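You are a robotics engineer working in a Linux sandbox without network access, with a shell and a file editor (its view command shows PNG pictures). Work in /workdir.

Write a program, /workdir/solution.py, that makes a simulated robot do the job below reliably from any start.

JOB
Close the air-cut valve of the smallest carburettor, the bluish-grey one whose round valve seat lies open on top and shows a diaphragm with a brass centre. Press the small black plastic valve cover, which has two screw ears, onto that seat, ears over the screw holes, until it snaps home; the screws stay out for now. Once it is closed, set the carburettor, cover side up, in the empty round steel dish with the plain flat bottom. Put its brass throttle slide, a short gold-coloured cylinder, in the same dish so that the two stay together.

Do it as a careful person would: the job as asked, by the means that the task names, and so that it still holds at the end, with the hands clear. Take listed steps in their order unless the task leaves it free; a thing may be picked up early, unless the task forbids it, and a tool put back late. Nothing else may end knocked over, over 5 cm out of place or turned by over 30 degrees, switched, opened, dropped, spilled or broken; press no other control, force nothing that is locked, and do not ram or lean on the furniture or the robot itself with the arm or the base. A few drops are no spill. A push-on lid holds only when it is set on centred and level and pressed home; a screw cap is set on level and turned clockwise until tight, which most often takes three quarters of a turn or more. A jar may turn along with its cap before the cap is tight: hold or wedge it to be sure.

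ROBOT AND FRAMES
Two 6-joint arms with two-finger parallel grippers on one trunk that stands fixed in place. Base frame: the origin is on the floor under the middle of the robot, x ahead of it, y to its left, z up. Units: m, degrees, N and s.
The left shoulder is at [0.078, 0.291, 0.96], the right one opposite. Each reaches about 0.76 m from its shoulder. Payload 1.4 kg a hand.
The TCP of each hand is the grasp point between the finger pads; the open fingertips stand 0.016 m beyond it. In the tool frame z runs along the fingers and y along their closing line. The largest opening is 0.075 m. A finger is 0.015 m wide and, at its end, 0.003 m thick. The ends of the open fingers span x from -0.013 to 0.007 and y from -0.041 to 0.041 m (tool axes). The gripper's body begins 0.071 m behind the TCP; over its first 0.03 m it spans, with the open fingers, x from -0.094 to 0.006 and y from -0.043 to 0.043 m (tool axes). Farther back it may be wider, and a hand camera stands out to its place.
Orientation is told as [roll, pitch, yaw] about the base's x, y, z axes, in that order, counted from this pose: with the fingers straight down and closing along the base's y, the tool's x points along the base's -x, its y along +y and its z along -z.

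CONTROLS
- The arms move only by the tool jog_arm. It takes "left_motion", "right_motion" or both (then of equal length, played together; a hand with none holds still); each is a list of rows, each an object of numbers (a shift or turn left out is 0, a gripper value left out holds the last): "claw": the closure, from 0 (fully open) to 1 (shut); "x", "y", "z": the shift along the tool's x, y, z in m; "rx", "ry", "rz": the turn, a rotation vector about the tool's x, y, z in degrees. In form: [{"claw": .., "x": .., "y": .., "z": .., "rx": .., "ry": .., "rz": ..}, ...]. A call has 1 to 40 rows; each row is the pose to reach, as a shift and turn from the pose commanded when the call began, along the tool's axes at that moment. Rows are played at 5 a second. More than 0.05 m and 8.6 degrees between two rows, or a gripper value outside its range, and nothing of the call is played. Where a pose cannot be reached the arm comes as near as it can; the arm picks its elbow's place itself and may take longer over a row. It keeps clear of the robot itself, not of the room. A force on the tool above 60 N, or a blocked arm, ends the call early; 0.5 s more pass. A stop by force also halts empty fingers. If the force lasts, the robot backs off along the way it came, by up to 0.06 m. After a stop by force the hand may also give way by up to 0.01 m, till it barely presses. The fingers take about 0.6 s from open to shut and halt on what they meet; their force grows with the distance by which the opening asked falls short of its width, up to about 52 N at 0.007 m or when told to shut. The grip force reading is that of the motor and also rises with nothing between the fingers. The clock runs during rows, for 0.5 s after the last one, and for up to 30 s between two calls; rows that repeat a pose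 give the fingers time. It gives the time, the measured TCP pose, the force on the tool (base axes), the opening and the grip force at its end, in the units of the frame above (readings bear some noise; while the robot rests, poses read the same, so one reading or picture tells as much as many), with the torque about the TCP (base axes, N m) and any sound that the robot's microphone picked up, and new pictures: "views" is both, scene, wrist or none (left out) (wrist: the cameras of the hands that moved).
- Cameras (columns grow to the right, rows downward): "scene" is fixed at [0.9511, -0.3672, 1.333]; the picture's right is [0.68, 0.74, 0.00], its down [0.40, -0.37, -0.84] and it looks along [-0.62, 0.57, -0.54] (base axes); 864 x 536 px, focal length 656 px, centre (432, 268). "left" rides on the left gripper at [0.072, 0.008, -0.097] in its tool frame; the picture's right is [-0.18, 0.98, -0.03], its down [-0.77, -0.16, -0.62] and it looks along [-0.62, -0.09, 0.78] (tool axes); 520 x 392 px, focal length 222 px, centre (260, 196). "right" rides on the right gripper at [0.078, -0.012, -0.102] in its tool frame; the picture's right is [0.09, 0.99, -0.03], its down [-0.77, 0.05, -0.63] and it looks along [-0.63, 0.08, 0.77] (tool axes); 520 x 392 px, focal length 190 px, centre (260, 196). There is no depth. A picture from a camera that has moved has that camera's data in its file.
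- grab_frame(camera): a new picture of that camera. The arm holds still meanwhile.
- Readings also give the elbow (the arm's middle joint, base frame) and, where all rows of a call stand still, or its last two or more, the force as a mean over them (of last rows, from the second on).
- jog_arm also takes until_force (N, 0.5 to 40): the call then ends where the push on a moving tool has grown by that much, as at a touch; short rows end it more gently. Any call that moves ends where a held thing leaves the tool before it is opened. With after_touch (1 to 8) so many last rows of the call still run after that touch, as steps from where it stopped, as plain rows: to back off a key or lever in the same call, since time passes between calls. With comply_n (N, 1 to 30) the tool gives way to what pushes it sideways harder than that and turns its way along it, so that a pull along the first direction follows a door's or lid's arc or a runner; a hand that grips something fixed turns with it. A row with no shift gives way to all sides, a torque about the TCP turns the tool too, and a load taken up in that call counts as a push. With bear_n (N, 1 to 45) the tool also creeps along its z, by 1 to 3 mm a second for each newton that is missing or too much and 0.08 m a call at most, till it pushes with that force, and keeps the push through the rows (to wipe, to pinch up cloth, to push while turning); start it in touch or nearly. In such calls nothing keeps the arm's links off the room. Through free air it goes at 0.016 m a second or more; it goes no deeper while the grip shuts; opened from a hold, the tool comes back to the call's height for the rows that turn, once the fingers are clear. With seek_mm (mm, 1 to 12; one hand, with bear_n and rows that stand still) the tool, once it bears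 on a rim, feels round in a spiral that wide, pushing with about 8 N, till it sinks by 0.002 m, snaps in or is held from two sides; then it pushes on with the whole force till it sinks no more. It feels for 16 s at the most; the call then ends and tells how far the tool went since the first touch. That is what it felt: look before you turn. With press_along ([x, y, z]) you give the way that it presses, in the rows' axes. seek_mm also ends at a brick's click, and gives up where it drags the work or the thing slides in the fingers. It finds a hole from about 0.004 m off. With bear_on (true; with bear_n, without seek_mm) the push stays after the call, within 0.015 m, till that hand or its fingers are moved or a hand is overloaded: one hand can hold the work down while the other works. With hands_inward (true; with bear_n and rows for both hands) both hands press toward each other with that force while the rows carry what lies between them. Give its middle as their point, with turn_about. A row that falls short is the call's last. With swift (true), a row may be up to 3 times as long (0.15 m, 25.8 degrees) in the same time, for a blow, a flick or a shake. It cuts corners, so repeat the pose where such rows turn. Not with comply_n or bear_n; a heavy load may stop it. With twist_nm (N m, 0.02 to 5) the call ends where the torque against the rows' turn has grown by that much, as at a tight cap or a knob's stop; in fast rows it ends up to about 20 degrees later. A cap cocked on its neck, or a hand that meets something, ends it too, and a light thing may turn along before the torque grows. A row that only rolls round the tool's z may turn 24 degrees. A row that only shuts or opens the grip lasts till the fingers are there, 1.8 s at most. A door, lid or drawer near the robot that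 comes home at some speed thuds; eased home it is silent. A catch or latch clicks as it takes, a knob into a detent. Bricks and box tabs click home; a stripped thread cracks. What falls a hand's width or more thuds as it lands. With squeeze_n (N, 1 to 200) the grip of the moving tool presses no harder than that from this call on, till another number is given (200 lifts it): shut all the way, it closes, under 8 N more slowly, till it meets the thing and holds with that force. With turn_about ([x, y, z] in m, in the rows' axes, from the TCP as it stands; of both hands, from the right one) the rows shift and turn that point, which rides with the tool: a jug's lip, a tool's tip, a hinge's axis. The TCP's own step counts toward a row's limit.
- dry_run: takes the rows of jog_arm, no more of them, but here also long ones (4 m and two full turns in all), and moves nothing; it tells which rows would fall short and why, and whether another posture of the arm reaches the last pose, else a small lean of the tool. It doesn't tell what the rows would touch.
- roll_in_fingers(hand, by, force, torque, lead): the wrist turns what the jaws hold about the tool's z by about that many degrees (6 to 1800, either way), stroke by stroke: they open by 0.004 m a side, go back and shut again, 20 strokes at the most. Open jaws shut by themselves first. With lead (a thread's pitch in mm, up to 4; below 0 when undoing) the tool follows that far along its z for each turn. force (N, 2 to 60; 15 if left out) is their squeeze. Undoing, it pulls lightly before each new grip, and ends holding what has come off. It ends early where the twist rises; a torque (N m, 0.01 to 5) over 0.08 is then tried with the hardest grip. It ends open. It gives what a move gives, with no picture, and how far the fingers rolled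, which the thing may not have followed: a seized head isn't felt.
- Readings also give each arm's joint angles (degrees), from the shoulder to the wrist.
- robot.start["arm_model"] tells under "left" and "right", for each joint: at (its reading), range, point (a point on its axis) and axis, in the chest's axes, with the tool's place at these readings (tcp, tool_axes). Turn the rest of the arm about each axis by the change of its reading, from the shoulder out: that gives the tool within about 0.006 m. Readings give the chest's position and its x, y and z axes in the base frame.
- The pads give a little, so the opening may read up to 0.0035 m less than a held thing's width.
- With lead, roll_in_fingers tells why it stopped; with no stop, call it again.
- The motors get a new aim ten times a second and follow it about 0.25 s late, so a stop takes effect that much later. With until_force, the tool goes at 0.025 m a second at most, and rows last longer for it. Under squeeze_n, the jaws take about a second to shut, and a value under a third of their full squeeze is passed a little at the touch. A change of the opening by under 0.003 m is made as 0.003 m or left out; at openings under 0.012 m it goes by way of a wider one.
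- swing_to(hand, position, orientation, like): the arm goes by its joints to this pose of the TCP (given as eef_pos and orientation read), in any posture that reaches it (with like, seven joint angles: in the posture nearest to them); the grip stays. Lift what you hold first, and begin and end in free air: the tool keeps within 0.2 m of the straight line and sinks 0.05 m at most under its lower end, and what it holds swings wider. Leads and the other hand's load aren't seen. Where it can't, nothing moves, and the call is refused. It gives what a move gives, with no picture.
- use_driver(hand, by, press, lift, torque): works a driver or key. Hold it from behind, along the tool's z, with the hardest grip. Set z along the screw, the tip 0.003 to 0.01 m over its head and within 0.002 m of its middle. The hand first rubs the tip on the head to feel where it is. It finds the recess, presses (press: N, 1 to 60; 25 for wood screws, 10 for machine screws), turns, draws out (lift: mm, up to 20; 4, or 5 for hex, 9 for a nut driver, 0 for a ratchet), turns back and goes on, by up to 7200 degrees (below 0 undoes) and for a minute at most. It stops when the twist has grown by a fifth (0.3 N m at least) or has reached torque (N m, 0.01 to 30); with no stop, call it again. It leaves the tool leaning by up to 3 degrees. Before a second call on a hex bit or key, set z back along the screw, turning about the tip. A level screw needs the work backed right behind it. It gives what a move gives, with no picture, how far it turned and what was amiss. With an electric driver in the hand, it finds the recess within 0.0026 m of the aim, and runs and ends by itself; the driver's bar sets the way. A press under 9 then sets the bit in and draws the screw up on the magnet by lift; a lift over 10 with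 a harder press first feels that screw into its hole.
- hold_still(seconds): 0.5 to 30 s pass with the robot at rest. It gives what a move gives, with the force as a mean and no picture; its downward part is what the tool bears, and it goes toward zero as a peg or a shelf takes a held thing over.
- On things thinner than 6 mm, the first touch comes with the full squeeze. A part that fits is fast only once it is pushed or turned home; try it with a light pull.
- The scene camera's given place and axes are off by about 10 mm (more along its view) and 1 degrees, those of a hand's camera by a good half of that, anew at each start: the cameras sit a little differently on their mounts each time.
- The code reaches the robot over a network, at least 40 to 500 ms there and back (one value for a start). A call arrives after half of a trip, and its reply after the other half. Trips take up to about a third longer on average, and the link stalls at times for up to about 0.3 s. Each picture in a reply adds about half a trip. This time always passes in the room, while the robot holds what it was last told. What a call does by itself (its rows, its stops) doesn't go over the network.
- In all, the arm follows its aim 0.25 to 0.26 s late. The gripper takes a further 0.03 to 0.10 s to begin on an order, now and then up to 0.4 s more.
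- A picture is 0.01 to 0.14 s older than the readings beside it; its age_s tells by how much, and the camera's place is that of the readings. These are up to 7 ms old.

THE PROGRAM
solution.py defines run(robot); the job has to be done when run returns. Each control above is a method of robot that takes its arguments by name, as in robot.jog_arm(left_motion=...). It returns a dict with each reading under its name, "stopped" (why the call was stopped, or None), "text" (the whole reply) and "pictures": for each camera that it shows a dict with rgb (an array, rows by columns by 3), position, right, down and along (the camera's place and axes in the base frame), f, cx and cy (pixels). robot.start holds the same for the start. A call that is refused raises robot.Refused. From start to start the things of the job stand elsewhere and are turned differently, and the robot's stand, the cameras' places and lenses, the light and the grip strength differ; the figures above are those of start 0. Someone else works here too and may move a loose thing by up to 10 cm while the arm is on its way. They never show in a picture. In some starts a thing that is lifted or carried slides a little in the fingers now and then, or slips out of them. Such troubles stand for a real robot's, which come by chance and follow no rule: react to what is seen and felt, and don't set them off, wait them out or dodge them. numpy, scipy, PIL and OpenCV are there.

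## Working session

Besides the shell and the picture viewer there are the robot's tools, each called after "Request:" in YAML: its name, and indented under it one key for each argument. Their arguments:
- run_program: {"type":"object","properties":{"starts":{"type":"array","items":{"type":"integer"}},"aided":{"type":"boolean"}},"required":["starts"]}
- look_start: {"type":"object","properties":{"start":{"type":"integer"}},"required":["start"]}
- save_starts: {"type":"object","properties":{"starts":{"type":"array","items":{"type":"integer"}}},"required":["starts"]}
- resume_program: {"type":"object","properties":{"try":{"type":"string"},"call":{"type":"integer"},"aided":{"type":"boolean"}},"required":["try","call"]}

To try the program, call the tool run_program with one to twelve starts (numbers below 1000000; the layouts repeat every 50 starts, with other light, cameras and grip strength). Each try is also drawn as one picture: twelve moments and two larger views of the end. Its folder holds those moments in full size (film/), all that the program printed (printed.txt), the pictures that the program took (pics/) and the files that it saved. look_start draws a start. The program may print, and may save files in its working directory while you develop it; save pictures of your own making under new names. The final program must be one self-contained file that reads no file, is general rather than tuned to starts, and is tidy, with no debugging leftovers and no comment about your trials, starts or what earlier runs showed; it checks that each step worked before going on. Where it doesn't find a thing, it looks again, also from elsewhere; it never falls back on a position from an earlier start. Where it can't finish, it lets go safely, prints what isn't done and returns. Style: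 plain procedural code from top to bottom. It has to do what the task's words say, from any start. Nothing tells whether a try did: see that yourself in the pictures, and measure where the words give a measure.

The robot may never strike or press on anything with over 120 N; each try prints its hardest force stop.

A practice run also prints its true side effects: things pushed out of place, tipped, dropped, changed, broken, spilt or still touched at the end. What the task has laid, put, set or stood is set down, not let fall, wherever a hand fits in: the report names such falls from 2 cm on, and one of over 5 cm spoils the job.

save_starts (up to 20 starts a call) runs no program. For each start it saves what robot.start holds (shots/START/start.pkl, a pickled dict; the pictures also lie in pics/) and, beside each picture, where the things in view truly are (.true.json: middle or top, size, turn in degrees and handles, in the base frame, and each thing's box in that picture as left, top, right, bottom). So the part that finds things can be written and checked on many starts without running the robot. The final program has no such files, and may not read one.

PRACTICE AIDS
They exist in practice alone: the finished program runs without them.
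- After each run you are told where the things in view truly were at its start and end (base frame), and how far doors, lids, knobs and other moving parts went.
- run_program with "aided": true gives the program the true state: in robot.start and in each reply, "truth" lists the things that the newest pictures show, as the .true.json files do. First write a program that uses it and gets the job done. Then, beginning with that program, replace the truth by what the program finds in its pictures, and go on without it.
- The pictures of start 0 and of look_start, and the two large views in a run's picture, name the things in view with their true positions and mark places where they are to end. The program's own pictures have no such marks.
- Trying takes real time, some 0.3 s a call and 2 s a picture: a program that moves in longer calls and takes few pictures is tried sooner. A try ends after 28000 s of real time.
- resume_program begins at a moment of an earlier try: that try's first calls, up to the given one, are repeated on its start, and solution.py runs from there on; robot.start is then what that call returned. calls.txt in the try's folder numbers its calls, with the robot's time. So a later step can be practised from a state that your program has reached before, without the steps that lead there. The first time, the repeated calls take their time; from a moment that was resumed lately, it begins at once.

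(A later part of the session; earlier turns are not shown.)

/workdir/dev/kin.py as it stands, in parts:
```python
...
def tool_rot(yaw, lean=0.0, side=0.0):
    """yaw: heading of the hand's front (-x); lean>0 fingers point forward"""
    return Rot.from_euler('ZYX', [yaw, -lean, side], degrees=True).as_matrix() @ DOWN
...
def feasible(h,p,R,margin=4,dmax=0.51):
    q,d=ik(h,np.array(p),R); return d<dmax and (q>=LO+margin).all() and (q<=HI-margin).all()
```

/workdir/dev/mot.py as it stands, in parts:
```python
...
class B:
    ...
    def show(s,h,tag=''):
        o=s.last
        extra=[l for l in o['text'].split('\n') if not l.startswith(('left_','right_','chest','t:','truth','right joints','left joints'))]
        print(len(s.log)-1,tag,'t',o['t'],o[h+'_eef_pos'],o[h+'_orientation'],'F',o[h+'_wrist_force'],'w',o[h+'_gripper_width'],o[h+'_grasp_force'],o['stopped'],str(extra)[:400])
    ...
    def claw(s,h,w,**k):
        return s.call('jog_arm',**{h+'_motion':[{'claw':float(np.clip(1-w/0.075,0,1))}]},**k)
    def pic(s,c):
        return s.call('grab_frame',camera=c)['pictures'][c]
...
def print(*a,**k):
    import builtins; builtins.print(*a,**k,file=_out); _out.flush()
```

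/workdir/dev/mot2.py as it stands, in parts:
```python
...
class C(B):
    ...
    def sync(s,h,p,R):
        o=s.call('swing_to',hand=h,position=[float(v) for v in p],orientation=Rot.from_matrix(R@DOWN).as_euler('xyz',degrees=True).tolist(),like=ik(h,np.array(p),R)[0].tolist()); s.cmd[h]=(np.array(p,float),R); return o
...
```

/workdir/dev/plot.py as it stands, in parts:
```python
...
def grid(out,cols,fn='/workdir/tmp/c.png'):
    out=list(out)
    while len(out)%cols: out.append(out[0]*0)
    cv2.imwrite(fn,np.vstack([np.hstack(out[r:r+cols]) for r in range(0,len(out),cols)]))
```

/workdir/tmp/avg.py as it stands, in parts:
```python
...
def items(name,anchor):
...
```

```bash
cd /workdir && cat dev/kin.py dev/mot.py dev/mot2.py dev/ba.py dev/plot.py
```

```text
import numpy as np
from scipy.spatial.transform import Rotation as Rot
DOWN = np.diag([-1.0, 1.0, -1.0])
def tool_rot(yaw, lean=0.0, side=0.0):
    """yaw: heading of the hand's front (-x); lean>0 fingers point forward"""
    return Rot.from_euler('ZYX', [yaw, -lean, side], degrees=True).as_matrix() @ DOWN
def fk(m, q):
    p=np.array(m['tcp'],float); R=np.array(m['tool_axes'],float).T
    for i in range(6,-1,-1):
        a=np.array(m['axis'][i]); 
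        if not a.any(): continue
        Q=Rot.from_rotvec(a*np.radians(q[i]-m['at'][i])).as_matrix(); o=np.array(m['point'][i])
        p=Q@(p-o)+o; R=Q@R
    return p+[0,0,0.96],R
def ik(hand,p,R):
    s=1 if hand=='left' else -1
    W=p-0.1663*R[:,2]-0.044*R[:,0]-np.array([0.06,0.3*s,0.96])
    az=np.arctan2(W[1],W[0]); er=np.array([np.cos(az),np.sin(az),0]); et=np.array([-np.sin(az),np.cos(az),0])
    z=R[:,2]
    side=np.arcsin(np.clip(z@et,-1,1)); pit=np.arctan2(z@er,z[2])%(2*np.pi)  # from up
    r=np.hypot(W[0],W[1])-0.02-0.074*np.sin(pit); h=W[2]-0.074*np.cos(pit)
    d=np.hypot(r,h); L1,L2=0.264,0.25224
    c=(d*d-L1*L1-L2*L2)/(2*L1*L2)
    bend=np.arccos(np.clip(c,-1,1))
    q2=np.arctan2(r,h)-np.arctan2(L2*np.sin(bend),L1+L2*np.cos(bend))
    q4=np.degrees(bend)+13.76
    q5=np.degrees(pit-q2)-q4
    n=er*np.cos(pit)-np.array([0,0,1])*np.sin(pit)  # tool x at roll 0
    q7=np.degrees(np.arctan2(np.cross(n,R[:,0])@z,n@R[:,0]))
    return np.array([-s*np.degrees(az),np.degrees(q2),0,q4,q5,90+s*np.degrees(side),-s*q7]),d
def jac(m,q):
    p,R=fk(m,q); J=np.zeros((6,7))
    for i in (0,1,3,4,5,6):
        d=np.array(q,float); d[i]+=0.01; p2,R2=fk(m,d)
        J[:,i]=np.r_[p2-p,Rot.from_matrix(R2@np.linalg.inv(R)).as_rotvec()]/np.radians(0.01)
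    return J
LO=np.array([-148,-88,-9,2,-88,2,-118]);HI=np.array([173,118,9,175,88,178,118])
def feasible(h,p,R,margin=4,dmax=0.51):
    q,d=ik(h,np.array(p),R); return d<dmax and (q>=LO+margin).all() and (q<=HI-margin).all()
import pickle
class B:
    def __init__(s, robot):
        s.r=robot; s.last=robot.start; s.log=[('start',{},robot.start)]; s.truth={}; s.note(robot.start)
    def note(s,o):
        for t in o.get('truth') or []:
            if isinstance(t,dict): s.truth[t['name']]=t
    def call(s,name,**k):
        o=getattr(s.r,name)(**k); s.log.append((name,k,o)); s.note(o)
        if 'right_eef_pos' in o or 'left_eef_pos' in o: s.last={**s.last,**o}
        return o
    def pose(s,h):
        return np.array(s.last[h+'_eef_pos']), Rot.from_euler('xyz',s.last[h+'_orientation'],degrees=True).as_matrix()@DOWN
    def show(s,h,tag=''):
        o=s.last
        extra=[l for l in o['text'].split('\n') if not l.startswith(('left_','right_','chest','t:','truth','right joints','left joints'))]
        print(len(s.log)-1,tag,'t',o['t'],o[h+'_eef_pos'],o[h+'_orientation'],'F',o[h+'_wrist_force'],'w',o[h+'_gripper_width'],o[h+'_grasp_force'],o['stopped'],str(extra)[:400])
    def goto(s,h,p,R,claw=None,step=0.03,deg=8,hold=0,**k):
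        p0,R0=s.pose(h); d=R0.T@(np.array(p)-p0); w=Rot.from_matrix(R0.T@R).as_rotvec(degrees=True)
        n=int(max(1,np.ceil(np.linalg.norm(d)/step),np.ceil(np.linalg.norm(w)/deg)))
        rows=[dict(zip(('x','y','z','rx','ry','rz'),map(float,np.r_[d,w]*min(1,(i+1)/n)))) for i in range(n+hold)]
        if claw is not None:
            for r in rows: r['claw']=claw
        return s.call('jog_arm',**{h+'_motion':rows},**k)
    def go(s,h,p,R,n=2,**k):
        for i in range(n): o=s.goto(h,p,R,**k)
        return o
    def shift(s,h,d,**k):
        p,R=s.pose(h); return s.goto(h,p+np.array(d),R,**k)
    def claw(s,h,w,**k):
        return s.call('jog_arm',**{h+'_motion':[{'claw':float(np.clip(1-w/0.075,0,1))}]},**k)
    def pic(s,c):
        return s.call('grab_frame',camera=c)['pictures'][c]
    def save(s):
        pickle.dump(s.log,open('log.pkl','wb'))
def run(robot):
    b=B(robot)
    try: exp(b)
    finally: b.save()
def rz(a): return Rot.from_euler('z',a,degrees=True).as_matrix()
def wrap(a): return (a+180)%360-180
def tcover(b):
    t=b.truth['black valve cover']; return np.array(t['centre'])+rz(t['yaw'])@[0,-0.0035,0],t['yaw']
def tseat(b):
    t=b.truth['small carburettor']; return np.array(t['centre'])+rz(t['yaw'])@[0.0164,-0.0344,0.021],t['yaw']
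def rel(b,tag=''):
    c,cy=tcover(b); s,sy=tseat(b); t=b.truth
    print('   REL',tag,np.round((c-s)*1000,1),'dyaw',wrap(cy-sy),'tilt',t['black valve cover']['tilt'],t['black valve cover']['foot_top_z'],'carb',t['small carburettor']['centre'],sy,t['small carburettor']['tilt'])
_out=open('out.txt','w')
def print(*a,**k):
    import builtins; builtins.print(*a,**k,file=_out); _out.flush()
KP=np.array([75,75,1,75,12,12,12.]); LAG=np.array([0.25,0.7,0,0.2,0.3,0.4,0.4])
class C(B):
    cmd={}
    def sync(s,h,p,R):
        o=s.call('swing_to',hand=h,position=[float(v) for v in p],orientation=Rot.from_matrix(R@DOWN).as_euler('xyz',degrees=True).tolist(),like=ik(h,np.array(p),R)[0].tolist()); s.cmd[h]=(np.array(p,float),R); return o
    def send(s,h,poses,claw=None,**k):
        pc,Rc=s.cmd.get(h) or s.pose(h); rows=[]
        for p,R in poses:
            r=dict(zip(('x','y','z','rx','ry','rz'),map(float,np.r_[Rc.T@(p-pc),Rot.from_matrix(Rc.T@R).as_rotvec(degrees=True)])))
            if claw is not None: r['claw']=claw
            rows.append(r)
        o=s.call('jog_arm',**{h+'_motion':rows},**k); s.cmd[h]=poses[-1] if not o['stopped'] else s.pose(h); return o
    def fk(s,h,q):
        p,R=fk(MODEL[h],q); return p,Rot.from_matrix(R).as_matrix()
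    def q(s,h): return ik(h,*s.pose(h))[0]
    def qc(s,h): return ik(h,*(s.cmd.get(h) or s.pose(h)))[0]
    def line(s,h,p,R,step=0.02,deg=7,hold=1,**k):
        pc,Rc=s.cmd.get(h) or s.pose(h); w=Rot.from_matrix(R@Rc.T).as_rotvec()
        n=int(max(1,np.ceil(np.linalg.norm(p-pc)/step),np.ceil(np.degrees(np.linalg.norm(w))/deg)))
        return s.send(h,[(pc+(p-pc)*f,Rot.from_rotvec(w*f).as_matrix()@Rc) for f in np.minimum(1,np.arange(1,n+hold+1)/n)],**k)
    def toq(s,h,q,n=2,hold=1,**k):
        q0=s.qc(h); return s.send(h,[s.fk(h,q0+(q-q0)*f) for f in np.minimum(1,np.arange(1,n+hold+1)/n)],**k)
    def settle(s,h,p,R,tol=0.0006,n=10):
        qs=ik(h,p,R)[0]; hist=[]
        for i in range(n):
            e=p-s.pose(h)[0]; hist.append(round(float(np.linalg.norm(e)*1000),1))
            if np.linalg.norm(e)<tol: break
            d=qs-s.q(h)
            s.toq(h,qs+np.clip(d/0.1,-1,1)*LAG)
        print('settle',hist)
    def push(s,h,q0,F,**k):
        return s.toq(h,q0+np.degrees(jac(MODEL[h],q0).T@np.r_[F,0,0,0]/KP),**k)
def run(robot):
    b=C(robot)
    try: exp(b)
    finally: b.save()
MODEL= {'left': {'at': [29.33, 13.11, 0.0, 81.94, 83.84, 90.24, 29.43], 'range': [[-148.0, 173.0], [-88.0, 118.0], [0.0, 0.0], [2.0, 175.0], [-88.0, 88.0], [2.0, 178.0], [-118.0, 118.0]], 'point': [[0.06, 0.3, -0.0409], [0.0774, 0.2902, 0.0], [0.0774, 0.2902, 0.0], [0.1296, 0.2609, 0.2571], [0.347, 0.1387, 0.2953], [0.3827, 0.1187, 0.2221], [0.3489, 0.1378, 0.1861]], 'axis': [[0.0, 0.0, -1.0], [0.4898, 0.8718, 0.0], [0.0, 0.0, 0.0], [0.4898, 0.8718, 0.0], [0.4898, 0.8718, 0.0], [0.8717, -0.4897, 0.0194], [-0.019, 0.0058, 0.9998]], 'slides': [False, False, False, False, False, False, False], 'tcp': [0.3074, 0.137, 0.0542], 'tool_axes': [[-0.9998, -0.0018, -0.019], [-0.0017, 1.0, -0.0058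], [0.019, -0.0058, -0.9998]]}, 'right': {'at': [42.06, 13.22, 0.0, 82.4, 84.14, 90.26, 41.88], 'range': [[-148.0, 173.0], [-88.0, 118.0], [0.0, 0.0], [2.0, 175.0], [-88.0, 88.0], [2.0, 178.0], [-118.0, 118.0]], 'point': [[0.06, -0.3, -0.0409], [0.0748, -0.2866, 0.0], [0.0748, -0.2866, 0.0], [0.1197, -0.2461, 0.257], [0.3051, -0.0789, 0.2927], [0.3346, -0.0522, 0.2189], [0.3055, -0.0787, 0.1834]], 'axis': [[0.0, 0.0, 1.0], [-0.6699, 0.7425, 0.0], [0.0, 0.0, 0.0], [-0.6699, 0.7425, 0.0], [-0.6699, 0.7425, 0.0], [-0.7425, -0.6699, -0.0041], [0.0061, -0.0006, -1.0]], 'slides': [False, False, False, False, False, False, False], 'tcp': [0.2623, -0.0789, 0.0521], 'tool_axes': [[-1.0, -0.0031, -0.0061], [-0.0031, 1.0, -0.0006], [0.0061, -0.0006, -1.0]]}}
import sys; sys.path.insert(0,'/workdir/dev')
from kin import *
import pickle,cv2
from scipy.optimize import least_squares
import scipy.sparse as sp, scipy.sparse.linalg as spl
def views(run):
    log=pickle.load(open(f'/workdir/runs/{run}/log.pkl','rb')); last={}; truth={}; out=[]
    for n,k,o in log:
        last={**last,**o}
        for t in o.get('truth') or []: truth[t['name']]=t
        for c,p in o['pictures'].items():
            v=dict(p); v['cam']=c; v['truth']=dict(truth); v['R']=Rot.from_matrix(np.stack([p['right'],p['down'],p['along']],1)).as_matrix()
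            if c!='scene':
                v['tp']=np.array(last[c+'_eef_pos']); v['tR']=Rot.from_euler('xyz',last[c+'_orientation'],degrees=True).as_matrix()@DOWN
                v['q']=np.array(last[c+'_joint angles']); v['w']=last[c+'_gripper_width']; v['F']=last[c+'_wrist_force']
            out.append(v)
    return out,log[0][2]['arm_model']
def proj(v,P,pos=None,R=None):
    Q=(P-(v['position'] if pos is None else pos))@(v['R'] if R is None else R)
    return np.stack([v['cx']+v['f']*Q[...,0]/np.maximum(Q[...,2],1e-3),v['cy']+v['f']*Q[...,1]/np.maximum(Q[...,2],1e-3)],-1)-0.5
def main(run):
    V,model=views(run); z0=V[0]['truth']['small carburettor']['foot_top_z'][0]
    sift=cv2.SIFT_create(3000,contrastThreshold=0.02); F=[]
    c=np.array(V[0]['truth']['small carburettor']['centre'])
    res=0.001; X,Y=np.meshgrid(np.arange(c[0]-0.3,c[0]+0.25,res),np.arange(c[1]-0.35,c[1]+0.5,res)); P=np.stack([X,Y,X*0+z0],-1)
    for v in V:
        uv=proj(v,P).astype('f4'); rgb=cv2.remap(v['rgb'],uv,None,cv2.INTER_CUBIC).astype('f4')
        g=np.log(rgb.mean(2)+8); hp=cv2.GaussianBlur(g,(0,0),1)-cv2.GaussianBlur(g,(0,0),12)
        sm=cv2.GaussianBlur(rgb,(0,0),2); mask=((sm[...,0]-sm[...,2])/(sm[...,0]+10)>0.15)&(sm.max(2)>40)
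        if v['cam']!='scene': mask&=np.linalg.norm(P-v['position'],axis=-1)<0.5
        for t in v['truth'].values(): mask&=np.hypot(X-t['centre'][0],Y-t['centre'][1])>min(0.1,max(t.get('size',[0.05]))*0.7)
        k,d=sift.detectAndCompute(np.clip(128+hp*500,0,255).astype('u1'),cv2.erode(mask.astype('u1'),np.ones((11,11))))
        xy=np.array([p.pt for p in k]).reshape(-1,2)*res+P[0,0,:2]-0.25*res
        F.append((xy,d,proj(v,np.c_[xy,np.full(len(xy),z0)])))
    M=[]
    for i in range(len(V)):
        for j in range(i):
            if len(F[i][0])<10 or len(F[j][0])<10: continue
            mm=cv2.BFMatcher().knnMatch(F[i][1],F[j][1],k=2)
            ab=np.array([(a.queryIdx,a.trainIdx) for a,b in mm if a.distance<0.75*b.distance]).reshape(-1,2).astype(int)
            ab=ab[np.linalg.norm(F[i][0][ab[:,0]]-F[j][0][ab[:,1]],axis=1)<0.1]
            if len(ab)<12: continue
            H,inl=cv2.findHomography(F[i][0][ab[:,0]]*1000,F[j][0][ab[:,1]]*1000,cv2.RANSAC,1.5)
            ab=ab[inl[:,0]>0]
            if len(ab)<12: continue
            ab=ab[np.random.permutation(len(ab))[:80]]
            M.append((i,j,F[i][2][ab[:,0]],F[j][2][ab[:,1]]))
    I=np.concatenate([[m[0]]*len(m[2]) for m in M]);J=np.concatenate([[m[1]]*len(m[2]) for m in M])
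    ray=lambda v,u:np.c_[(u+0.5-[v['cx'],v['cy']])/v['f'],np.ones(len(u))]@v['R'].T
    A=np.concatenate([ray(V[m[0]],m[2]) for m in M]);Bq=np.concatenate([ray(V[m[1]],m[3]) for m in M])
    pos=np.array([v['position'] for v in V])
    def hit(x,idx,r):
        o=pos[idx]+x[:,:3]; r=Rot.from_rotvec(x[:,3:]).apply(r); return o[:,:2]+r[:,:2]*((z0-o[:,2])/r[:,2])[:,None]
    def resid(xi,xj): return (hit(xi,I,A)-hit(xj,J,Bq))*1000*(pos[I,2]+pos[J,2]-2*z0)[:,None]/(pos[I,2]+xi[:,2]+pos[J,2]+xj[:,2]-2*z0)[:,None]
    x=np.zeros((len(V),6)); prior=np.tile([1/0.02]*3+[1/0.2]*3,len(V))**2
    for it in range(15):
        r=resid(x[I],x[J]); w=1/np.sqrt(1+(r**2).sum(1)/(0.5+20*0.4**it)**2); rows=[];cols=[];val=[]
        for k in range(6):
            e=np.eye(6)[k]*1e-6
            for idx,d in ((I,resid(x[I]+e,x[J])-r),(J,resid(x[I],x[J]+e)-r)):
                rows.append(np.arange(2*len(I))); cols.append(np.repeat(idx*6+k,2)); val.append((d*w[:,None]).ravel()/1e-6)
        Jm=sp.csr_matrix((np.concatenate(val),(np.concatenate(rows),np.concatenate(cols))),shape=(2*len(I),x.size))
        x-=np.linalg.solve((Jm.T@Jm).toarray()+np.diag(prior),Jm.T@(r*w[:,None]).ravel()+prior*x.ravel()).reshape(-1,6)
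    cnt=np.bincount(np.r_[I,J],minlength=len(V)); print(run,'med res',np.median(np.linalg.norm(r,axis=1)).round(2),cnt)
    for v,xx,n in zip(V,x,cnt): v['bp']=v['position']+xx[:3]; v['bR']=Rot.from_rotvec(xx[3:]).as_matrix()@v['R']; v['n']=n
    pickle.dump((V,model),open(f'/workdir/tmp/ba_{run}.pkl','wb'))
if __name__=='__main__':
    np.set_printoptions(linewidth=250)
    for r in sys.argv[1:]: main(r)
import numpy as np,cv2
COL=[(0,0,220),(0,150,0),(220,0,0),(0,150,200),(200,0,200),(150,150,0),(0,0,0),(120,120,120)]
def panel(series,title='',W=300,H=220,line=True):
    im=np.full((H,W,3),255,'u1'); X=np.concatenate([s[0] for s in series]);Y=np.concatenate([s[1] for s in series])
    x0,x1,y0,y1=X.min(),X.max()+1e-9,Y.min(),Y.max()+1e-9
    f=lambda x,y:(int(10+(x-x0)/(x1-x0)*(W-20)),int(H-10-(y-y0)/(y1-y0)*(H-40)))
    if y0<0<y1: cv2.line(im,f(x0,0),f(x1,0),(200,200,200))
    if x0<0<x1: cv2.line(im,f(0,y0),f(0,y1),(200,200,200))
    for k,(x,y) in enumerate(series):
        P=[f(a,b) for a,b in zip(x,y)]
        for p in P: cv2.circle(im,p,2,COL[k%8],-1)
        if line: cv2.polylines(im,[np.array(P)],False,COL[k%8])
    cv2.putText(im,f'{title} x[{x0:.3g},{x1:.3g}] y[{y0:.3g},{y1:.3g}]',(2,14),0,0.38,(0,0,0),1)
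    cv2.rectangle(im,(0,0),(W-1,H-1),(0,0,0)); return im
def grid(out,cols,fn='/workdir/tmp/c.png'):
    out=list(out)
    while len(out)%cols: out.append(out[0]*0)
    cv2.imwrite(fn,np.vstack([np.hstack(out[r:r+cols]) for r in range(0,len(out),cols)]))
```

View /workdir/start0/pics/000_scene.png

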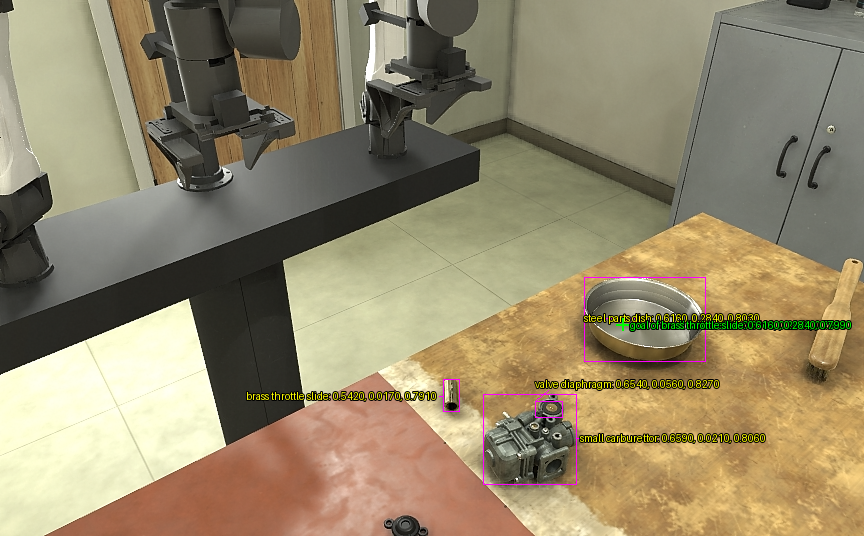

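```bash
cd /workdir && cat dev/e8.py dev/e9.py tmp/v.py tmp/carve.py tmp/top.py tmp/crops.py; cat shots/0/pics/*scene.true.json | head -c 2500; ls shots/0 shots/0/pics; cat runs/012_start0/calls.txt | head -20
```

```text
def exp(b):
    rng=np.random.default_rng(int(b.r.start['left_eef_pos'][1]*1e4)%1000)
    z0=b.truth['small carburettor']['foot_top_z'][0]
    park={h:(np.array([0.27,0.45*s,1.02]),tool_rot(30*s)) for h,s in (('left',1),('right',-1))}
    for h in park: b.sync(h,*park[h])
    for h,jobs in (('right',[('small carburettor',10),('black valve cover',6)]),('left',[('small carburettor',6),('steel parts dish',4),('brass throttle slide',5)])):
        sy=0.3 if h=='left' else -0.3
        for name,n in jobs:
            if name not in b.truth: continue
            for i in range(n):
                c=np.array(b.truth[name]['centre']); az=np.degrees(np.arctan2(c[1]-sy,c[0]-0.06))
                low=0.065 if name[0]=='s' else 0.03
                for k in range(3000):
                    lean=rng.uniform(-15,15+k/20) if k<800 else rng.uniform(20,50)
                    R=tool_rot(az+rng.uniform(-110,110),lean)
                    tip=np.array([c[0],c[1],z0])+[rng.normal()*(0.01+k*2e-5),rng.normal()*(0.01+k*2e-5),low+0.1*rng.random()**2]
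                    near=[t for nm,t in b.truth.items() if nm in('small carburettor','steel parts dish') and np.hypot(*(tip-t['centre'])[:2])<0.13]
                    p=tip-0.016*R[:,2]; cam=p+R@[0.075,0,-0.1]
                    if near and tip[2]<z0+0.065: continue
                    if feasible(h,p,R) and feasible(h,p+[0,0,0.04],R) and cam[2]>z0+0.09 and min(cam[0],p[0])>0.22: break
                else: continue
                try:
                    b.toq(h,ik(h,p+[0,0,0.04],R)[0],n=min(39,int(np.abs(ik(h,p+[0,0,0.04],R)[0]-b.qc(h)).sum()/7)+2),claw=float(rng.choice([0,0.2,0.45,0.68,0.68,1])))
                    b.line(h,p,R,hold=3); b.show(h,name); b.pic(h)
                    b.line(h,p+[0,0,0.04],R)
                except b.r.Refused as e: print(e)
        b.sync(h,*park[h])
    b.pic('scene')
def exp(b):
    h='right'; z0=0.779
    b.sync('left',np.array([0.27,0.45,1.02]),tool_rot(30))
    def carb():
        b.pic(h); t=b.truth['small carburettor']; return np.array([*t['centre'][:2],z0]),t['yaw'],t
    def P(tip,R): return tip-0.0166*R[:,2]
    def report(tag):
        t=carb()[2]; b.show(h,tag); print('      ',t['centre'],t['yaw'],t['tilt'],t['foot_top_z'])
    home=np.array([0.44,-0.02,z0])
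    b.sync(h,np.array([0.38,-0.05,0.93]),tool_rot(40))
    for name,g,phi,lean,nextphi in [('bowl v',(0,30,18),-90,0,-90),('bowl 45',(0,24,18),-90,45,-50),('body v',(0,22,18),-90,0,0),('flange',(-28,-8,18),0,45,50),('across',(0,-8,18),90,0,116),('seat',(16.4,-34.4,37),116,45,100),('bowlback',(0,34,18),90,15,180),('horn',(26,-8,16),180,45,230)]:
        c,y,_=carb(); R=tool_rot(y+phi,lean); tip=c+rz(y)@g/1000; print('==',name,feasible(h,P(tip,R),R),wrap(y+phi))
        if not feasible(h,P(tip,R),R): continue
        b.line(h,P(tip,R)+[0,0,0.06],R,claw=0 if name[0] in 'ba' else 0.35)
        b.line(h,P(tip,R),R,step=0.008,hold=3); report('down')
        b.claw(h,0); report('shut')
        b.line(h,P(tip,R)+[0,0,0.03],R,step=0.006,hold=3); report('lift')
        y2=38-nextphi; R=tool_rot(y2+phi,lean); tip=home+rz(y2)@g/1000
        b.line(h,P(tip,R)+[0,0,0.03],R,step=0.01,hold=10); report('carry')
        b.line(h,P(tip,R)+[0,0,0.002],R,step=0.005,hold=3)
        b.claw(h,0.075 if name[0] in 'ba' else 0.05); report('open')
        b.line(h,P(tip,R)+[0,0,0.08],R)
    for lean in (45,50,55,60):
        R=tool_rot(0,lean); tip=np.array([0.55,-0.28,z0+0.004])
        b.line(h,P(tip,R)+[0,0,0.08],R); b.line(h,P(tip,R),R,step=0.008,hold=3); b.show(h,lean); print(P(tip,R),b.pic(h)['position'])
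import pickle,sys,cv2,numpy as np
# usage: run cam half scale cols idx...
log=pickle.load(open(f'runs/{sys.argv[1]}/log.pkl','rb')); out=[]
half=int(sys.argv[3]); S=int(sys.argv[4]); cols=int(sys.argv[5]); hand=sys.argv[2].split(',')[0]
for cam in sys.argv[2].split(','):
  last=None
  for i,(n,k,o) in enumerate(log):
    if hand+'_eef_pos' in o: last=o[hand+'_eef_pos']
    if str(i) not in sys.argv[6:] or cam not in o['pictures']: continue
    p=o['pictures'][cam]; P=np.array(last)-[0,0,0.016]-p['position']; d=P@p['along']; c=(p['cx']+p['f']*(P@p['right'])/d,p['cy']+p['f']*(P@p['down'])/d)
    z=S/2/half; im=cv2.warpAffine(p['rgb'][...,::-1].copy(),np.array([[z,0,S/2-z*c[0]],[0,z,S/2-z*c[1]]]),(S,S),flags=cv2.INTER_CUBIC)
    cv2.putText(im,str(i),(2,14),0,0.5,(255,255,255),1); out.append(im)
while len(out)%cols: out.append(out[0]*0)
cv2.imwrite('tmp/c.png',np.vstack([np.hstack(out[r:r+cols]) for r in range(0,len(out),cols)]))
import sys; sys.path.insert(0,'dev')
from ba import *; from plot import grid
from scipy.optimize import minimize
def rz(a): return Rot.from_euler('z',a,degrees=True).as_matrix()
g=np.arange(-24,24,0.5); X,Y=np.meshgrid(g,g); T=np.full(X.shape,np.nan)
for x,y,r,v in [(0,0,13.3,.8),(13.4,-10.3,4.4,.8),(-13.4,10.3,4.4,.8),(0,0,11.3,.3),(0,0,6,.9),(13.4,-10.3,2,0),(-13.4,10.3,2,0)]: T[np.hypot(X-x,Y-y)<r]=v
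m=~np.isnan(T); T=cv2.GaussianBlur(np.nan_to_num(T,nan=0.5),(0,0),1.5)[m]; T=(T-T.mean())/T.std(); P=np.c_[X[m]+16.4,Y[m]-34.4,np.zeros(m.sum())]/1000
allv=[]
for s in (0,1,2,5,7,14,21,26):
    V,model=pickle.load(open(f'tmp/ba_012_start{s}.pkl','rb')); t=V[0]['truth']['small carburettor']; z0=t['foot_top_z'][0]
    W=[v for v in V if v['n']>400 and v['cam']!='scene' and np.linalg.norm(v['tp']-t['centre'])<0.17 and np.hypot(*(v['tp']-t['centre'])[:2])<0.07]
    # scale from arm
    sc=[]
    for h in ('left','right'):
        U=[v for v in V if v['cam']==h and v['n']>500]; a=np.array([v['position'] for v in U]); b=np.array([v['bp'] for v in U]); a-=a.mean(0);b-=b.mean(0); sc.append(np.sqrt((a*a).sum()/(b*b).sum()))
    o=np.array([*t['centre'][:2],z0])
    for v in V: v['bp']=o+(v['bp']-o)*np.mean(sc); v['g']=v['rgb'].astype('f4').mean(2)
    def sco(x):
        Q=P@rz(t['yaw']+x[3]).T+o+np.array(x[:3])/1000; out=[]
        for v in W:
            a=cv2.remap(v['g'],proj(v,Q,v['bp'],v['bR']).astype('f4')[None],None,cv2.INTER_LINEAR)[0]; out.append((a*T).mean()/(a.std()+1))
        return np.array(out)
    f=lambda x:-(np.maximum(sco(x),0)**2).mean()
    x0=min(([x,y,46,0] for x in range(-24,25,2) for y in range(-24,25,2)),key=f)
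    r=minimize(f,x0,method='Nelder-Mead',options=dict(initial_simplex=np.array(x0)+np.r_[[np.zeros(4)],np.eye(4)*1.5],xatol=0.02))
    print(s,np.round(sc,3),r.x.round(1),sco(r.x).round(2))
    G=rz(t['yaw']+r.x[3]).T; oo=o+[r.x[0]/1000,r.x[1]/1000,0]
    for v in W+[V[0]]: allv.append(dict(s=s,rgb=v['rgb'],f=v['f'],cx=v['cx'],cy=v['cy'],position=G@(v['bp']-oo),R=G@v['bR'],cam=v['cam']))
pickle.dump(allv,open('tmp/carbviews.pkl','wb'))
import pickle,json,numpy as np,cv2,sys
out=[]
for i in range(40):
    s=pickle.load(open(f'shots/{i}/start.pkl','rb')); p=s['pictures']['scene']
    z=json.load(open(f'shots/{i}/pics/000_scene.true.json'))['things'][0]['foot_top_z'][0]
    k=0.005
    X,Y=np.meshgrid(np.arange(0.95,0,-k),np.arange(0.75,-0.65,-k),indexing='ij')
    P=np.stack([X,Y,X*0+z],-1)-p['position']
    d=np.maximum(P@p['along'],1e-3)
    u=p['cx']+p['f']*(P@p['right'])/d; v=p['cy']+p['f']*(P@p['down'])/d
    o=cv2.remap(cv2.GaussianBlur(p['rgb'][...,::-1].copy(),(0,0),1.2),u.astype('f4'),v.astype('f4'),cv2.INTER_LINEAR)
    for y in (0.3,-0.3):
        for r in (0.5,0.7): cv2.circle(o,(int((0.75-y)/k),int((0.95-0.06)/k)),int(r/k),(255,255,0),1)
    cv2.putText(o,f"{i}",(2,12),0,0.45,(255,255,255),1)
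    out.append(o)
out=out[:36]
cv2.imwrite('tmp/c.png',np.vstack([np.hstack(out[r:r+6]) for r in range(0,len(out),6)]))
for i in range(4):
  s=pickle.load(open(f'shots/{i}/start.pkl','rb'))
  for h in ('left','right'):
    m=s['arm_model'][h]; P=np.array(m['point']);A=np.array(m['axis']);T=np.array(m['tool_axes']);t=np.array(m['tcp'])
    print(h,np.linalg.norm(P[3]-P[1]),np.linalg.norm(P[4]-P[3]),T@(P[4]-t),T@(P[5]-t),T@(P[6]-t),T@A[6],T.T@A[6])
import pickle,json,numpy as np,cv2,sys
name=sys.argv[1]; S=int(sys.argv[2]); n=int(sys.argv[3]); cols=int(sys.argv[4])
out=[]
for i in range(40):
    im=cv2.imread(f'shots/{i}/pics/000_scene.png')
    for t in json.load(open(f'shots/{i}/pics/000_scene.true.json'))['things']:
        if t['name']==name and 'box' in t:
            b=t['box']; c=((b[0]+b[2])/2,(b[1]+b[3])/2); s=max(b[2]-b[0],b[3]-b[1])*1.2
            k=S/s
            M=np.array([[k,0,S/2-k*c[0]],[0,k,S/2-k*c[1]]])
            o=cv2.warpAffine(im,M,(S,S),flags=cv2.INTER_CUBIC)
            cv2.putText(o,f"{i} {t.get('yaw')}",(2,12),0,0.45,(255,255,255),1)
            out.append((s,o))
out.sort(key=lambda a:-a[0])
out=[o for s,o in out][:n]
while len(out)%cols: out.append(out[0]*0)
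cv2.imwrite('tmp/c.png',np.vstack([np.hstack(out[r:r+cols]) for r in range(0,len(out),cols)]))
{"time_s": 0.0, "things": [{"name": "small carburettor", "centre": [0.659, 0.021, 0.806], "size": [0.069, 0.099, 0.047], "yaw": 163.0, "tilt": 0, "foot_top_z": [0.782, 0.829], "box": [483, 394, 576, 484]}, {"name": "steel parts dish", "centre": [0.616, 0.284, 0.803], "size": [0.15, 0.146, 0.042], "yaw": 144.0, "tilt": 0, "foot_top_z": [0.782, 0.824], "box": [584, 277, 705, 361]}, {"name": "brass throttle slide", "centre": [0.542, 0.017, 0.791], "size": [0.037, 0.017, 0.017], "yaw": 140.0, "tilt": 0, "foot_top_z": [0.782, 0.799], "box": [443, 379, 459, 411]}, {"name": "valve diaphragm", "centre": [0.654, 0.056, 0.827], "corners": [[0.662, 0.053, 0.827], [0.66, 0.067, 0.827], [0.646, 0.064, 0.827], [0.649, 0.039, 0.827]], "top_z": 0.827, "box": [535, 401, 562, 417]}]}shots/0:
pics
start.pkl

shots/0/pics:
000_left.json
000_left.png
000_left.true.json
000_right.json
000_right.png
000_right.true.json
000_scene.json
000_scene.png
000_scene.true.json
1 1.5 s swing_to
2 3.2 s swing_to
3 11.5 s jog_arm
4 13.2 s jog_arm
5 13.4 s grab_frame
6 14.9 s jog_arm
7 18.5 s jog_arm
8 20.1 s jog_arm
9 20.3 s grab_frame
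10 21.9 s jog_arm
11 26.4 s jog_arm
12 28.1 s jog_arm
13 28.2 s grab_frame
14 29.8 s jog_arm
15 33.1 s jog_arm
16 34.8 s jog_arm
17 35.0 s grab_frame
18 36.5 s jog_arm
19 40.5 s jog_arm
20 42.1 s jog_arm
```

```bash
cd /workdir && cat > tmp/t.py <<'E'
import sys; sys.path.insert(0,'dev')
from ba import *; from plot import grid
out=[]
for s,idx in ((0,(3,13,20)),(7,(5,15,29)),(14,(8,16,26))):
    V,_=pickle.load(open(f'tmp/ba_012_start{s}.pkl','rb'))
    for i in idx:
        v=V[i]; im=v['rgb'][...,::-1].copy(); cv2.putText(im,f"{s} {i} {v['cam']} {v.get('w')}",(2,14),0,0.5,(255,255,255),1); out.append(cv2.resize(im,(520,392)))
grid(out,3)
E
python tmp/t.py; python - <<'E'
import json,pickle,numpy as np
for i in range(40):
    T={}
    for c in ('scene','left','right'):
        for t in json.load(open(f'/workdir/shots/{i}/pics/000_{c}.true.json'))['things']: T[t['name']]=t
    s=pickle.load(open(f'/workdir/shots/{i}/start.pkl','rb'))
    def f(n):
        t=T.get(n)
        if not t: return '-'*21
        c=t['centre']; return f"{c[0]:.2f} {c[1]:5.2f} {t['yaw']:4.0f} {min(np.hypot(c[0]-.06,c[1]-.3),np.hypot(c[0]-.06,c[1]+.3)):.2f}"
    print(i,'|',f('small carburettor'),'|',f('black valve cover'),'|',f('steel parts dish'),'|',f('brass throttle slide'),'|',[round(s['pictures'][c]['f']) for c in ('scene','left','right')])
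E
```

```text
0 | 0.66  0.02  163 0.66 | --------------------- | 0.62  0.28  144 0.56 | 0.54  0.02  140 0.56 | [656, 222, 190]
1 | 0.46 -0.05  -80 0.47 | 0.48 -0.13  -86 0.45 | 0.53  0.16   27 0.49 | 0.28  0.20   -3 0.24 | [736, 228, 212]
2 | 0.42 -0.30  -21 0.36 | 0.23 -0.42 -141 0.21 | 0.49 -0.05    5 0.50 | 0.33 -0.14    8 0.31 | [725, 236, 229]
3 | 0.62 -0.04  -62 0.62 | --------------------- | 0.75  0.18 -120 0.70 | 0.55  0.18 -171 0.50 | [736, 188, 200]
4 | 0.41 -0.32 -107 0.35 | 0.26 -0.38 -118 0.22 | 0.46 -0.09  103 0.45 | 0.33 -0.22  -13 0.28 | [736, 228, 232]
5 | 0.55 -0.10   -2 0.53 | --------------------- | 0.58  0.17   29 0.54 | 0.66  0.01   61 0.67 | [701, 233, 207]
6 | 0.44  0.03   14 0.46 | 0.43 -0.12 -102 0.41 | 0.42  0.31 -114 0.36 | 0.35  0.17  -39 0.32 | [736, 229, 224]
7 | 0.61  0.03 -170 0.62 | --------------------- | 0.73  0.24 -118 0.68 | 0.50  0.18  -11 0.45 | [736, 199, 191]
8 | 0.38  0.03 -169 0.41 | 0.44 -0.13  -76 0.41 | 0.43  0.28   77 0.37 | 0.26  0.12  179 0.27 | [736, 187, 197]
9 | 0.62 -0.06  -50 0.61 | --------------------- | 0.74  0.16   17 0.70 | 0.50  0.03   76 0.52 | [487, 219, 214]
10 | 0.47 -0.25  -76 0.41 | 0.29 -0.35 -117 0.24 | 0.53 -0.03  -26 0.54 | 0.33 -0.09 -154 0.34 | [586, 230, 223]
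11 | 0.37 -0.03 -171 0.41 | 0.42 -0.14 -110 0.40 | 0.48  0.14  -99 0.45 | 0.30  0.12  119 0.30 | [686, 198, 206]
12 | 0.53  0.44  -21 0.49 | 0.61  0.39  -44 0.56 | 0.38  0.66   34 0.48 | 0.23  0.57 -166 0.32 | [587, 224, 235]
13 | 0.46  0.03   31 0.48 | 0.43 -0.16  -74 0.39 | 0.41  0.29  -11 0.35 | 0.35  0.13 -162 0.34 | [736, 194, 190]
14 | 0.52  0.02  151 0.53 | 0.46 -0.17  -98 0.42 | 0.40  0.23    5 0.35 | 0.25 -0.03   14 0.34 | [736, 193, 217]
15 | 0.69 -0.14   -1 0.65 | 0.67 -0.28 -104 0.61 | 0.59  0.17 -171 0.55 | 0.58 -0.10  -94 0.56 | [606, 206, 224]
16 | 0.41 -0.09   64 0.41 | 0.41 -0.22 -103 0.35 | 0.50  0.10   18 0.49 | 0.33  0.19  112 0.29 | [682, 227, 227]
17 | 0.73 -0.26  159 0.68 | 0.67 -0.36  -68 0.61 | 0.70 -0.05   70 0.69 | 0.61 -0.15    6 0.57 | [674, 228, 231]
18 | 0.70  0.03  100 0.70 | --------------------- | 0.61  0.16 -179 0.57 | 0.61  0.06  165 0.60 | [736, 236, 202]
19 | 0.42  0.07   90 0.43 | 0.40 -0.09  -70 0.40 | 0.44  0.22   95 0.39 | 0.31  0.13 -168 0.30 | [736, 202, 229]
20 | 0.38 -0.08 -114 0.39 | 0.30 -0.19 -114 0.27 | 0.55  0.16  150 0.51 | 0.35  0.01  -66 0.41 | [641, 214, 236]
21 | 0.41  0.01 -140 0.45 | 0.37 -0.14 -115 0.35 | 0.47  0.18  -75 0.43 | 0.32  0.21  -90 0.28 | [736, 226, 204]
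22 | 0.43  0.07   30 0.44 | 0.40 -0.09  -87 0.40 | 0.33  0.24   43 0.27 | 0.19  0.08  -88 0.26 | [736, 199, 196]
23 | 0.38 -0.12 -103 0.36 | 0.34 -0.24 -119 0.29 | 0.61  0.11  -25 0.59 | 0.36 -0.00  170 0.42 | [656, 216, 212]
24 | 0.37  0.03  -57 0.41 | 0.40 -0.12  -98 0.38 | 0.43  0.19  147 0.38 | 0.30  0.12  140 0.30 | [736, 186, 216]
25 | 0.67 -0.08  160 0.65 | --------------------- | 0.66  0.17  170 0.61 | 0.52 -0.03  173 0.53 | [736, 216, 213]
26 | 0.43 -0.02   54 0.46 | 0.38 -0.13 -105 0.36 | 0.47  0.17  114 0.43 | 0.21  0.09  -93 0.26 | [736, 218, 225]
27 | 0.53 -0.03  158 0.55 | 0.55 -0.18  -90 0.50 | 0.61  0.14   62 0.58 | 0.48  0.03  131 0.50 | [736, 215, 215]
28 | 0.55  0.10   91 0.53 | 0.43 -0.12 -107 0.41 | 0.40  0.26   72 0.34 | 0.40  0.04    9 0.43 | [736, 232, 228]
29 | 0.75  0.09   82 0.72 | --------------------- | 0.60  0.24  -70 0.54 | 0.54  0.04  114 0.55 | [682, 204, 226]
30 | 0.68  0.00  -17 0.69 | --------------------- | 0.66  0.22   87 0.60 | 0.52 -0.06   22 0.52 | [736, 206, 224]
31 | 0.43 -0.03   33 0.46 | 0.40 -0.20 -100 0.35 | 0.34  0.20    3 0.30 | 0.34 -0.06  -70 0.37 | [736, 210, 230]
32 | 0.49  0.07  -38 0.49 | 0.46 -0.03  -90 0.48 | 0.49  0.28 -101 0.43 | 0.29  0.09 -120 0.32 | [736, 205, 231]
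33 | 0.44 -0.11    3 0.42 | 0.51 -0.20  -71 0.46 | 0.44  0.21   16 0.39 | 0.37  0.08  141 0.38 | [680, 196, 200]
34 | 0.63 -0.10  -15 0.61 | 0.63 -0.24  -98 0.58 | 0.67  0.10  101 0.64 | 0.53  0.01  -75 0.55 | [686, 224, 235]
35 | 0.41  0.06   37 0.43 | 0.47 -0.12  -98 0.45 | 0.48  0.25   96 0.43 | 0.35  0.19 -175 0.31 | [735, 206, 218]
36 | 0.67 -0.06 -173 0.66 | 0.69 -0.15  -82 0.64 | 0.69  0.13  101 0.65 | 0.54  0.16 -126 0.50 | [683, 199, 228]
37 | 0.71  0.10   -9 0.68 | 0.65 -0.05  -84 0.64 | 0.53  0.34   26 0.48 | 0.50  0.16    2 0.46 | [736, 190, 216]
38 | 0.39 -0.14   -3 0.37 | 0.46 -0.23  -70 0.40 | 0.42  0.17   92 0.38 | 0.40  0.04  -88 0.43 | [692, 234, 236]
39 | 0.64 -0.12  -68 0.61 | --------------------- | 0.62  0.15  130 0.58 | 0.52 -0.07   19 0.51 | [736, 228, 232]
```

View /workdir/tmp/c.png

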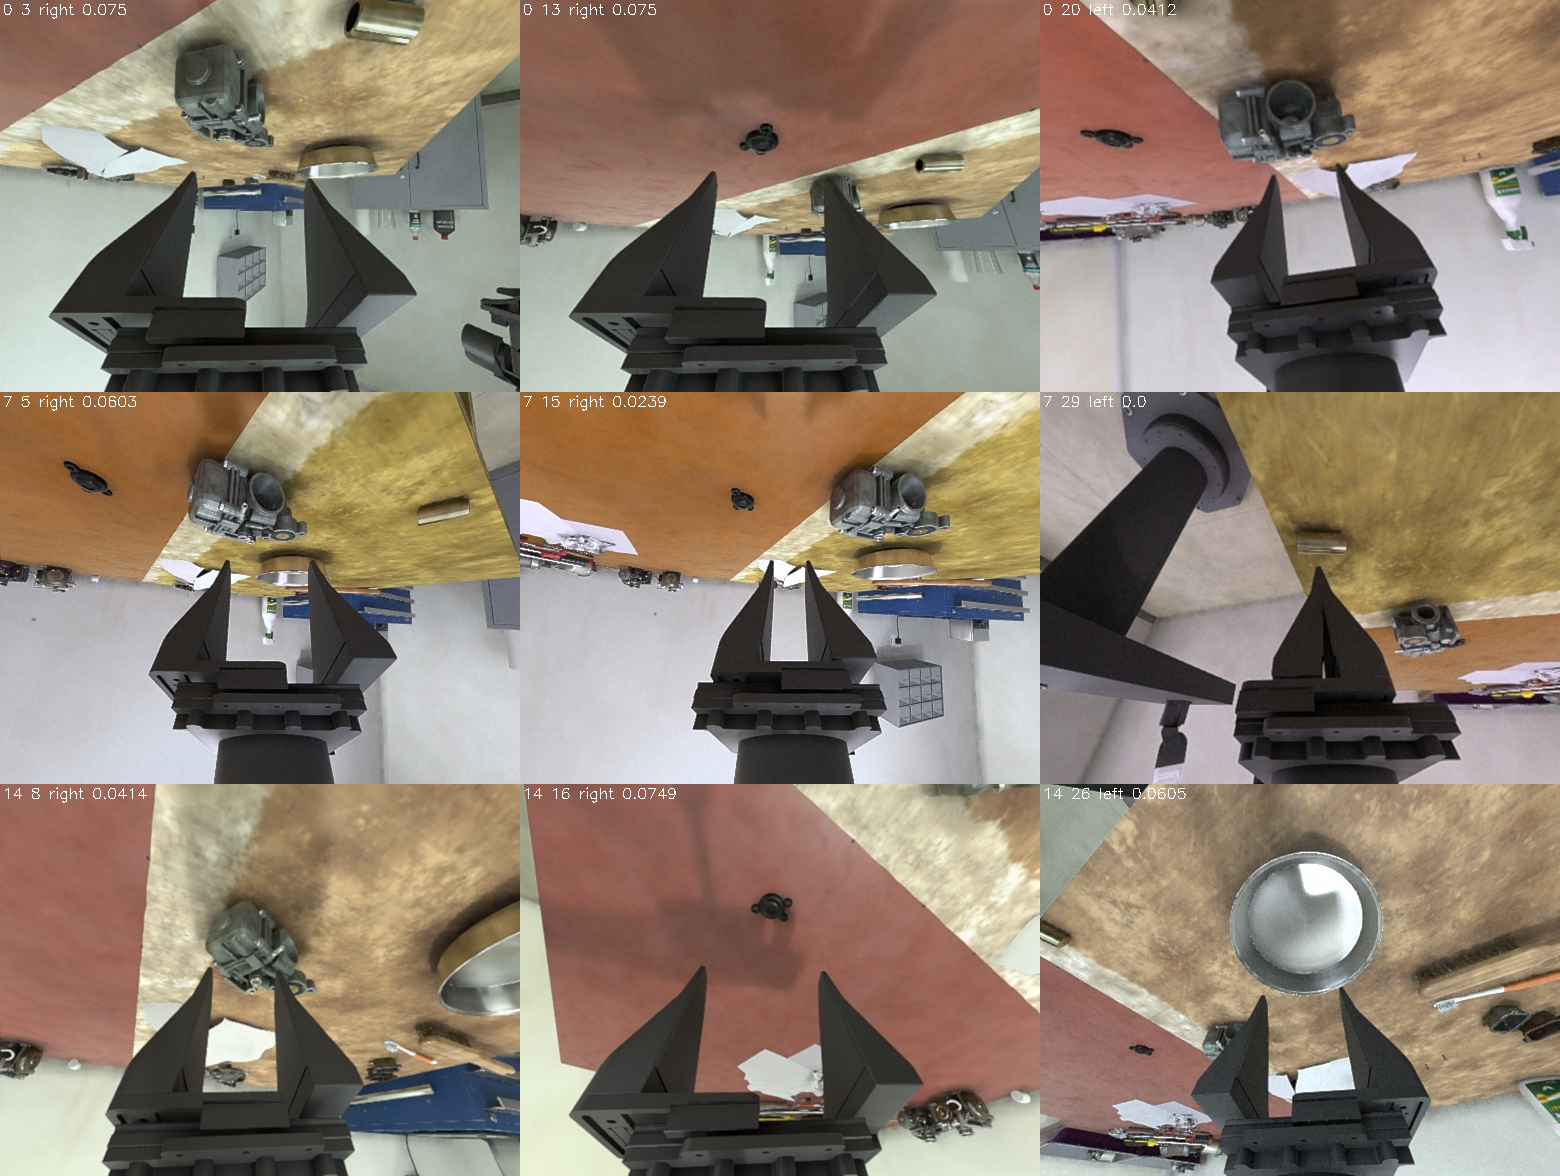

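```bash
cd /workdir && python - <<'E'
import pickle
s=pickle.load(open('shots/11/start.pkl','rb'))
for c,p in s['pictures'].items(): print(c,{k:v for k,v in p.items() if k!='rgb'})
print({k:v for k,v in s.items() if k not in('pictures','arm_model','text')})
E
cat > dev/e10.py <<'E'
def exp(b):
    h='right'
    b.sync('left',np.array([0.27,0.45,1.02]),tool_rot(30))
    sc=b.r.start['pictures']['scene']; cp=np.array(sc['position']); al=np.array(sc['along'])
    c=cp+al*(0.97-cp[2])/al[2]; print(c)
    for w in (0.075,0.024):
      b.claw(h,w)
      for ax,sg in ((1,1),(1,-1),(0,1),(0,-1)):
        best=None
        for a in range(0,360,5):
            u=al*sg; e1=np.cross(u,[0,0,1]); e1/=np.linalg.norm(e1); e2=np.cross(u,e1); z=e1*np.cos(np.radians(a))+e2*np.sin(np.radians(a))
            R=np.stack([np.cross(u,z),u,z] if ax==1 else [u,np.cross(z,u),z],1); R=Rot.from_matrix(R).as_matrix()
            p=c+R@[0.02,0,0.04]
            if feasible(h,p,R) and (p+R@[0.075,0,-0.1])[2]>0.88 and (best is None or z[2]<best[1][2,2]): best=(p,R)
        if best is None: print('no',ax,sg); continue
        try: b.sync(h,*best); b.show(h); b.pic('scene'); b.pic(h)
        except b.r.Refused as e: print(e)
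E
cat dev/kin.py dev/mot.py dev/mot2.py dev/e10.py > solution.py
```

```text
scene {'position': array([ 0.8606, -0.0166,  1.4436]), 'right': array([0.0709, 0.9975, 0.    ]), 'down': array([ 0.7185, -0.0511, -0.6936]), 'along': array([-0.6919,  0.0492, -0.7203]), 'f': 686.3, 'cx': 432.0, 'cy': 268.0, 'age_s': 0.074}
right {'position': array([ 0.1728, -0.0934,  1.1155]), 'right': array([-0.119 ,  0.9902, -0.0732]), 'down': array([0.8243, 0.1397, 0.5488]), 'along': array([ 0.5536,  0.0049, -0.8328]), 'f': 205.8, 'cx': 260.0, 'cy': 196.0, 'age_s': 0.092}
left {'position': array([0.2233, 0.14  , 1.1152]), 'right': array([ 0.0404,  0.999 , -0.0206]), 'down': array([ 0.7247, -0.0151,  0.6889]), 'along': array([ 0.6879, -0.0428, -0.7245]), 'f': 198.2, 'cx': 260.0, 'cy': 196.0, 'age_s': 0.076}
{'stopped': None, 't': 0.0, 'left_eef_pos': [0.3075, 0.1372, 1.0141], 'left_orientation': [-0.3, -1.1, 0.1], 'left_wrist_force': [0.5, 0.0, 0.2], 'left_wrist_torque': [-0.03, -0.04, 0.0], 'left_gripper_width': 0.0751, 'left_grasp_force': 0.0, 'left_joint angles': [29.3, 13.1, 0.0, 81.9, 83.8, 90.2, 29.4], 'left_elbow': [0.13, 0.261, 1.2169], 'right_eef_pos': [0.2623, -0.0788, 1.0123], 'right_orientation': [0.0, -0.4, 0.2], 'right_wrist_force': [-0.2, 0.4, 0.3], 'right_wrist_torque': [0.0, -0.01, 0.01], 'right_gripper_width': 0.0751, 'right_grasp_force': 0.1, 'right_joint angles': [42.1, 13.2, 0.0, 82.4, 84.1, 90.3, 41.9], 'right_elbow': [0.1198, -0.2461, 1.2171], 'chest position': [0.0001, 0.0001, 0.9601], 'chest axes': [[1.0, 0.0002, 0.0], [-0.0002, 1.0, 0.0], [0.0, 0.0, 1.0]]}
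```

Request:
run_program:
  starts: [11]
  aided: true

```text
start 11: the program ran to its end; ended at 19 s after 21 calls; force stops 0; side effects: none; picture: runs/014_start11/film.png
truly, at the start (base frame, m): small carburettor middle [0.374, -0.031, 0.803], turned -171.0 degrees; steel parts dish middle [0.484, 0.142, 0.8], turned -99.0 degrees; brass throttle slide middle [0.3, 0.119, 0.788], turned 119.0 degrees; valve diaphragm middle [0.353, -0.002, 0.824]; black valve cover middle [0.424, -0.14, 0.783], turned -110.0 degrees; wire brush middle [0.586, 0.419, 0.799], turned -83.0 degrees
truly, at the end (base frame, m): small carburettor middle [0.374, -0.031, 0.803], turned -171.0 degrees; steel parts dish middle [0.484, 0.142, 0.8], turned -99.0 degrees; brass throttle slide middle [0.3, 0.119, 0.788], turned 119.0 degrees; valve diaphragm middle [0.353, -0.002, 0.824]; black valve cover middle [0.424, -0.14, 0.783], turned -110.0 degrees; paper offcut middle [0.709, -0.021, 0.798], its own corners [[0.674, 0.029, 0.791], [0.696, -0.069, 0.779], [0.723, -0.058, 0.795], [0.742, 0.02, 0.823]], 100% lying open; clutch pulley middle [0.769, 0.024, 0.8], turned -94.0 degrees; white wrapping paper middle [0.774, 0.107, 0.798], its own corners [[0.711, 0.179, 0.779], [0.681, 0.054, 0.787], [0.817, 0.022, 0.818], [0.855, 0.178, 0.783]], 100% lying open; wire brush middle [0.586, 0.419, 0.799], turned -83.0 degrees; small cleaning brush middle [0.643, 0.443, 0.787], turned -79.0 degrees
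```

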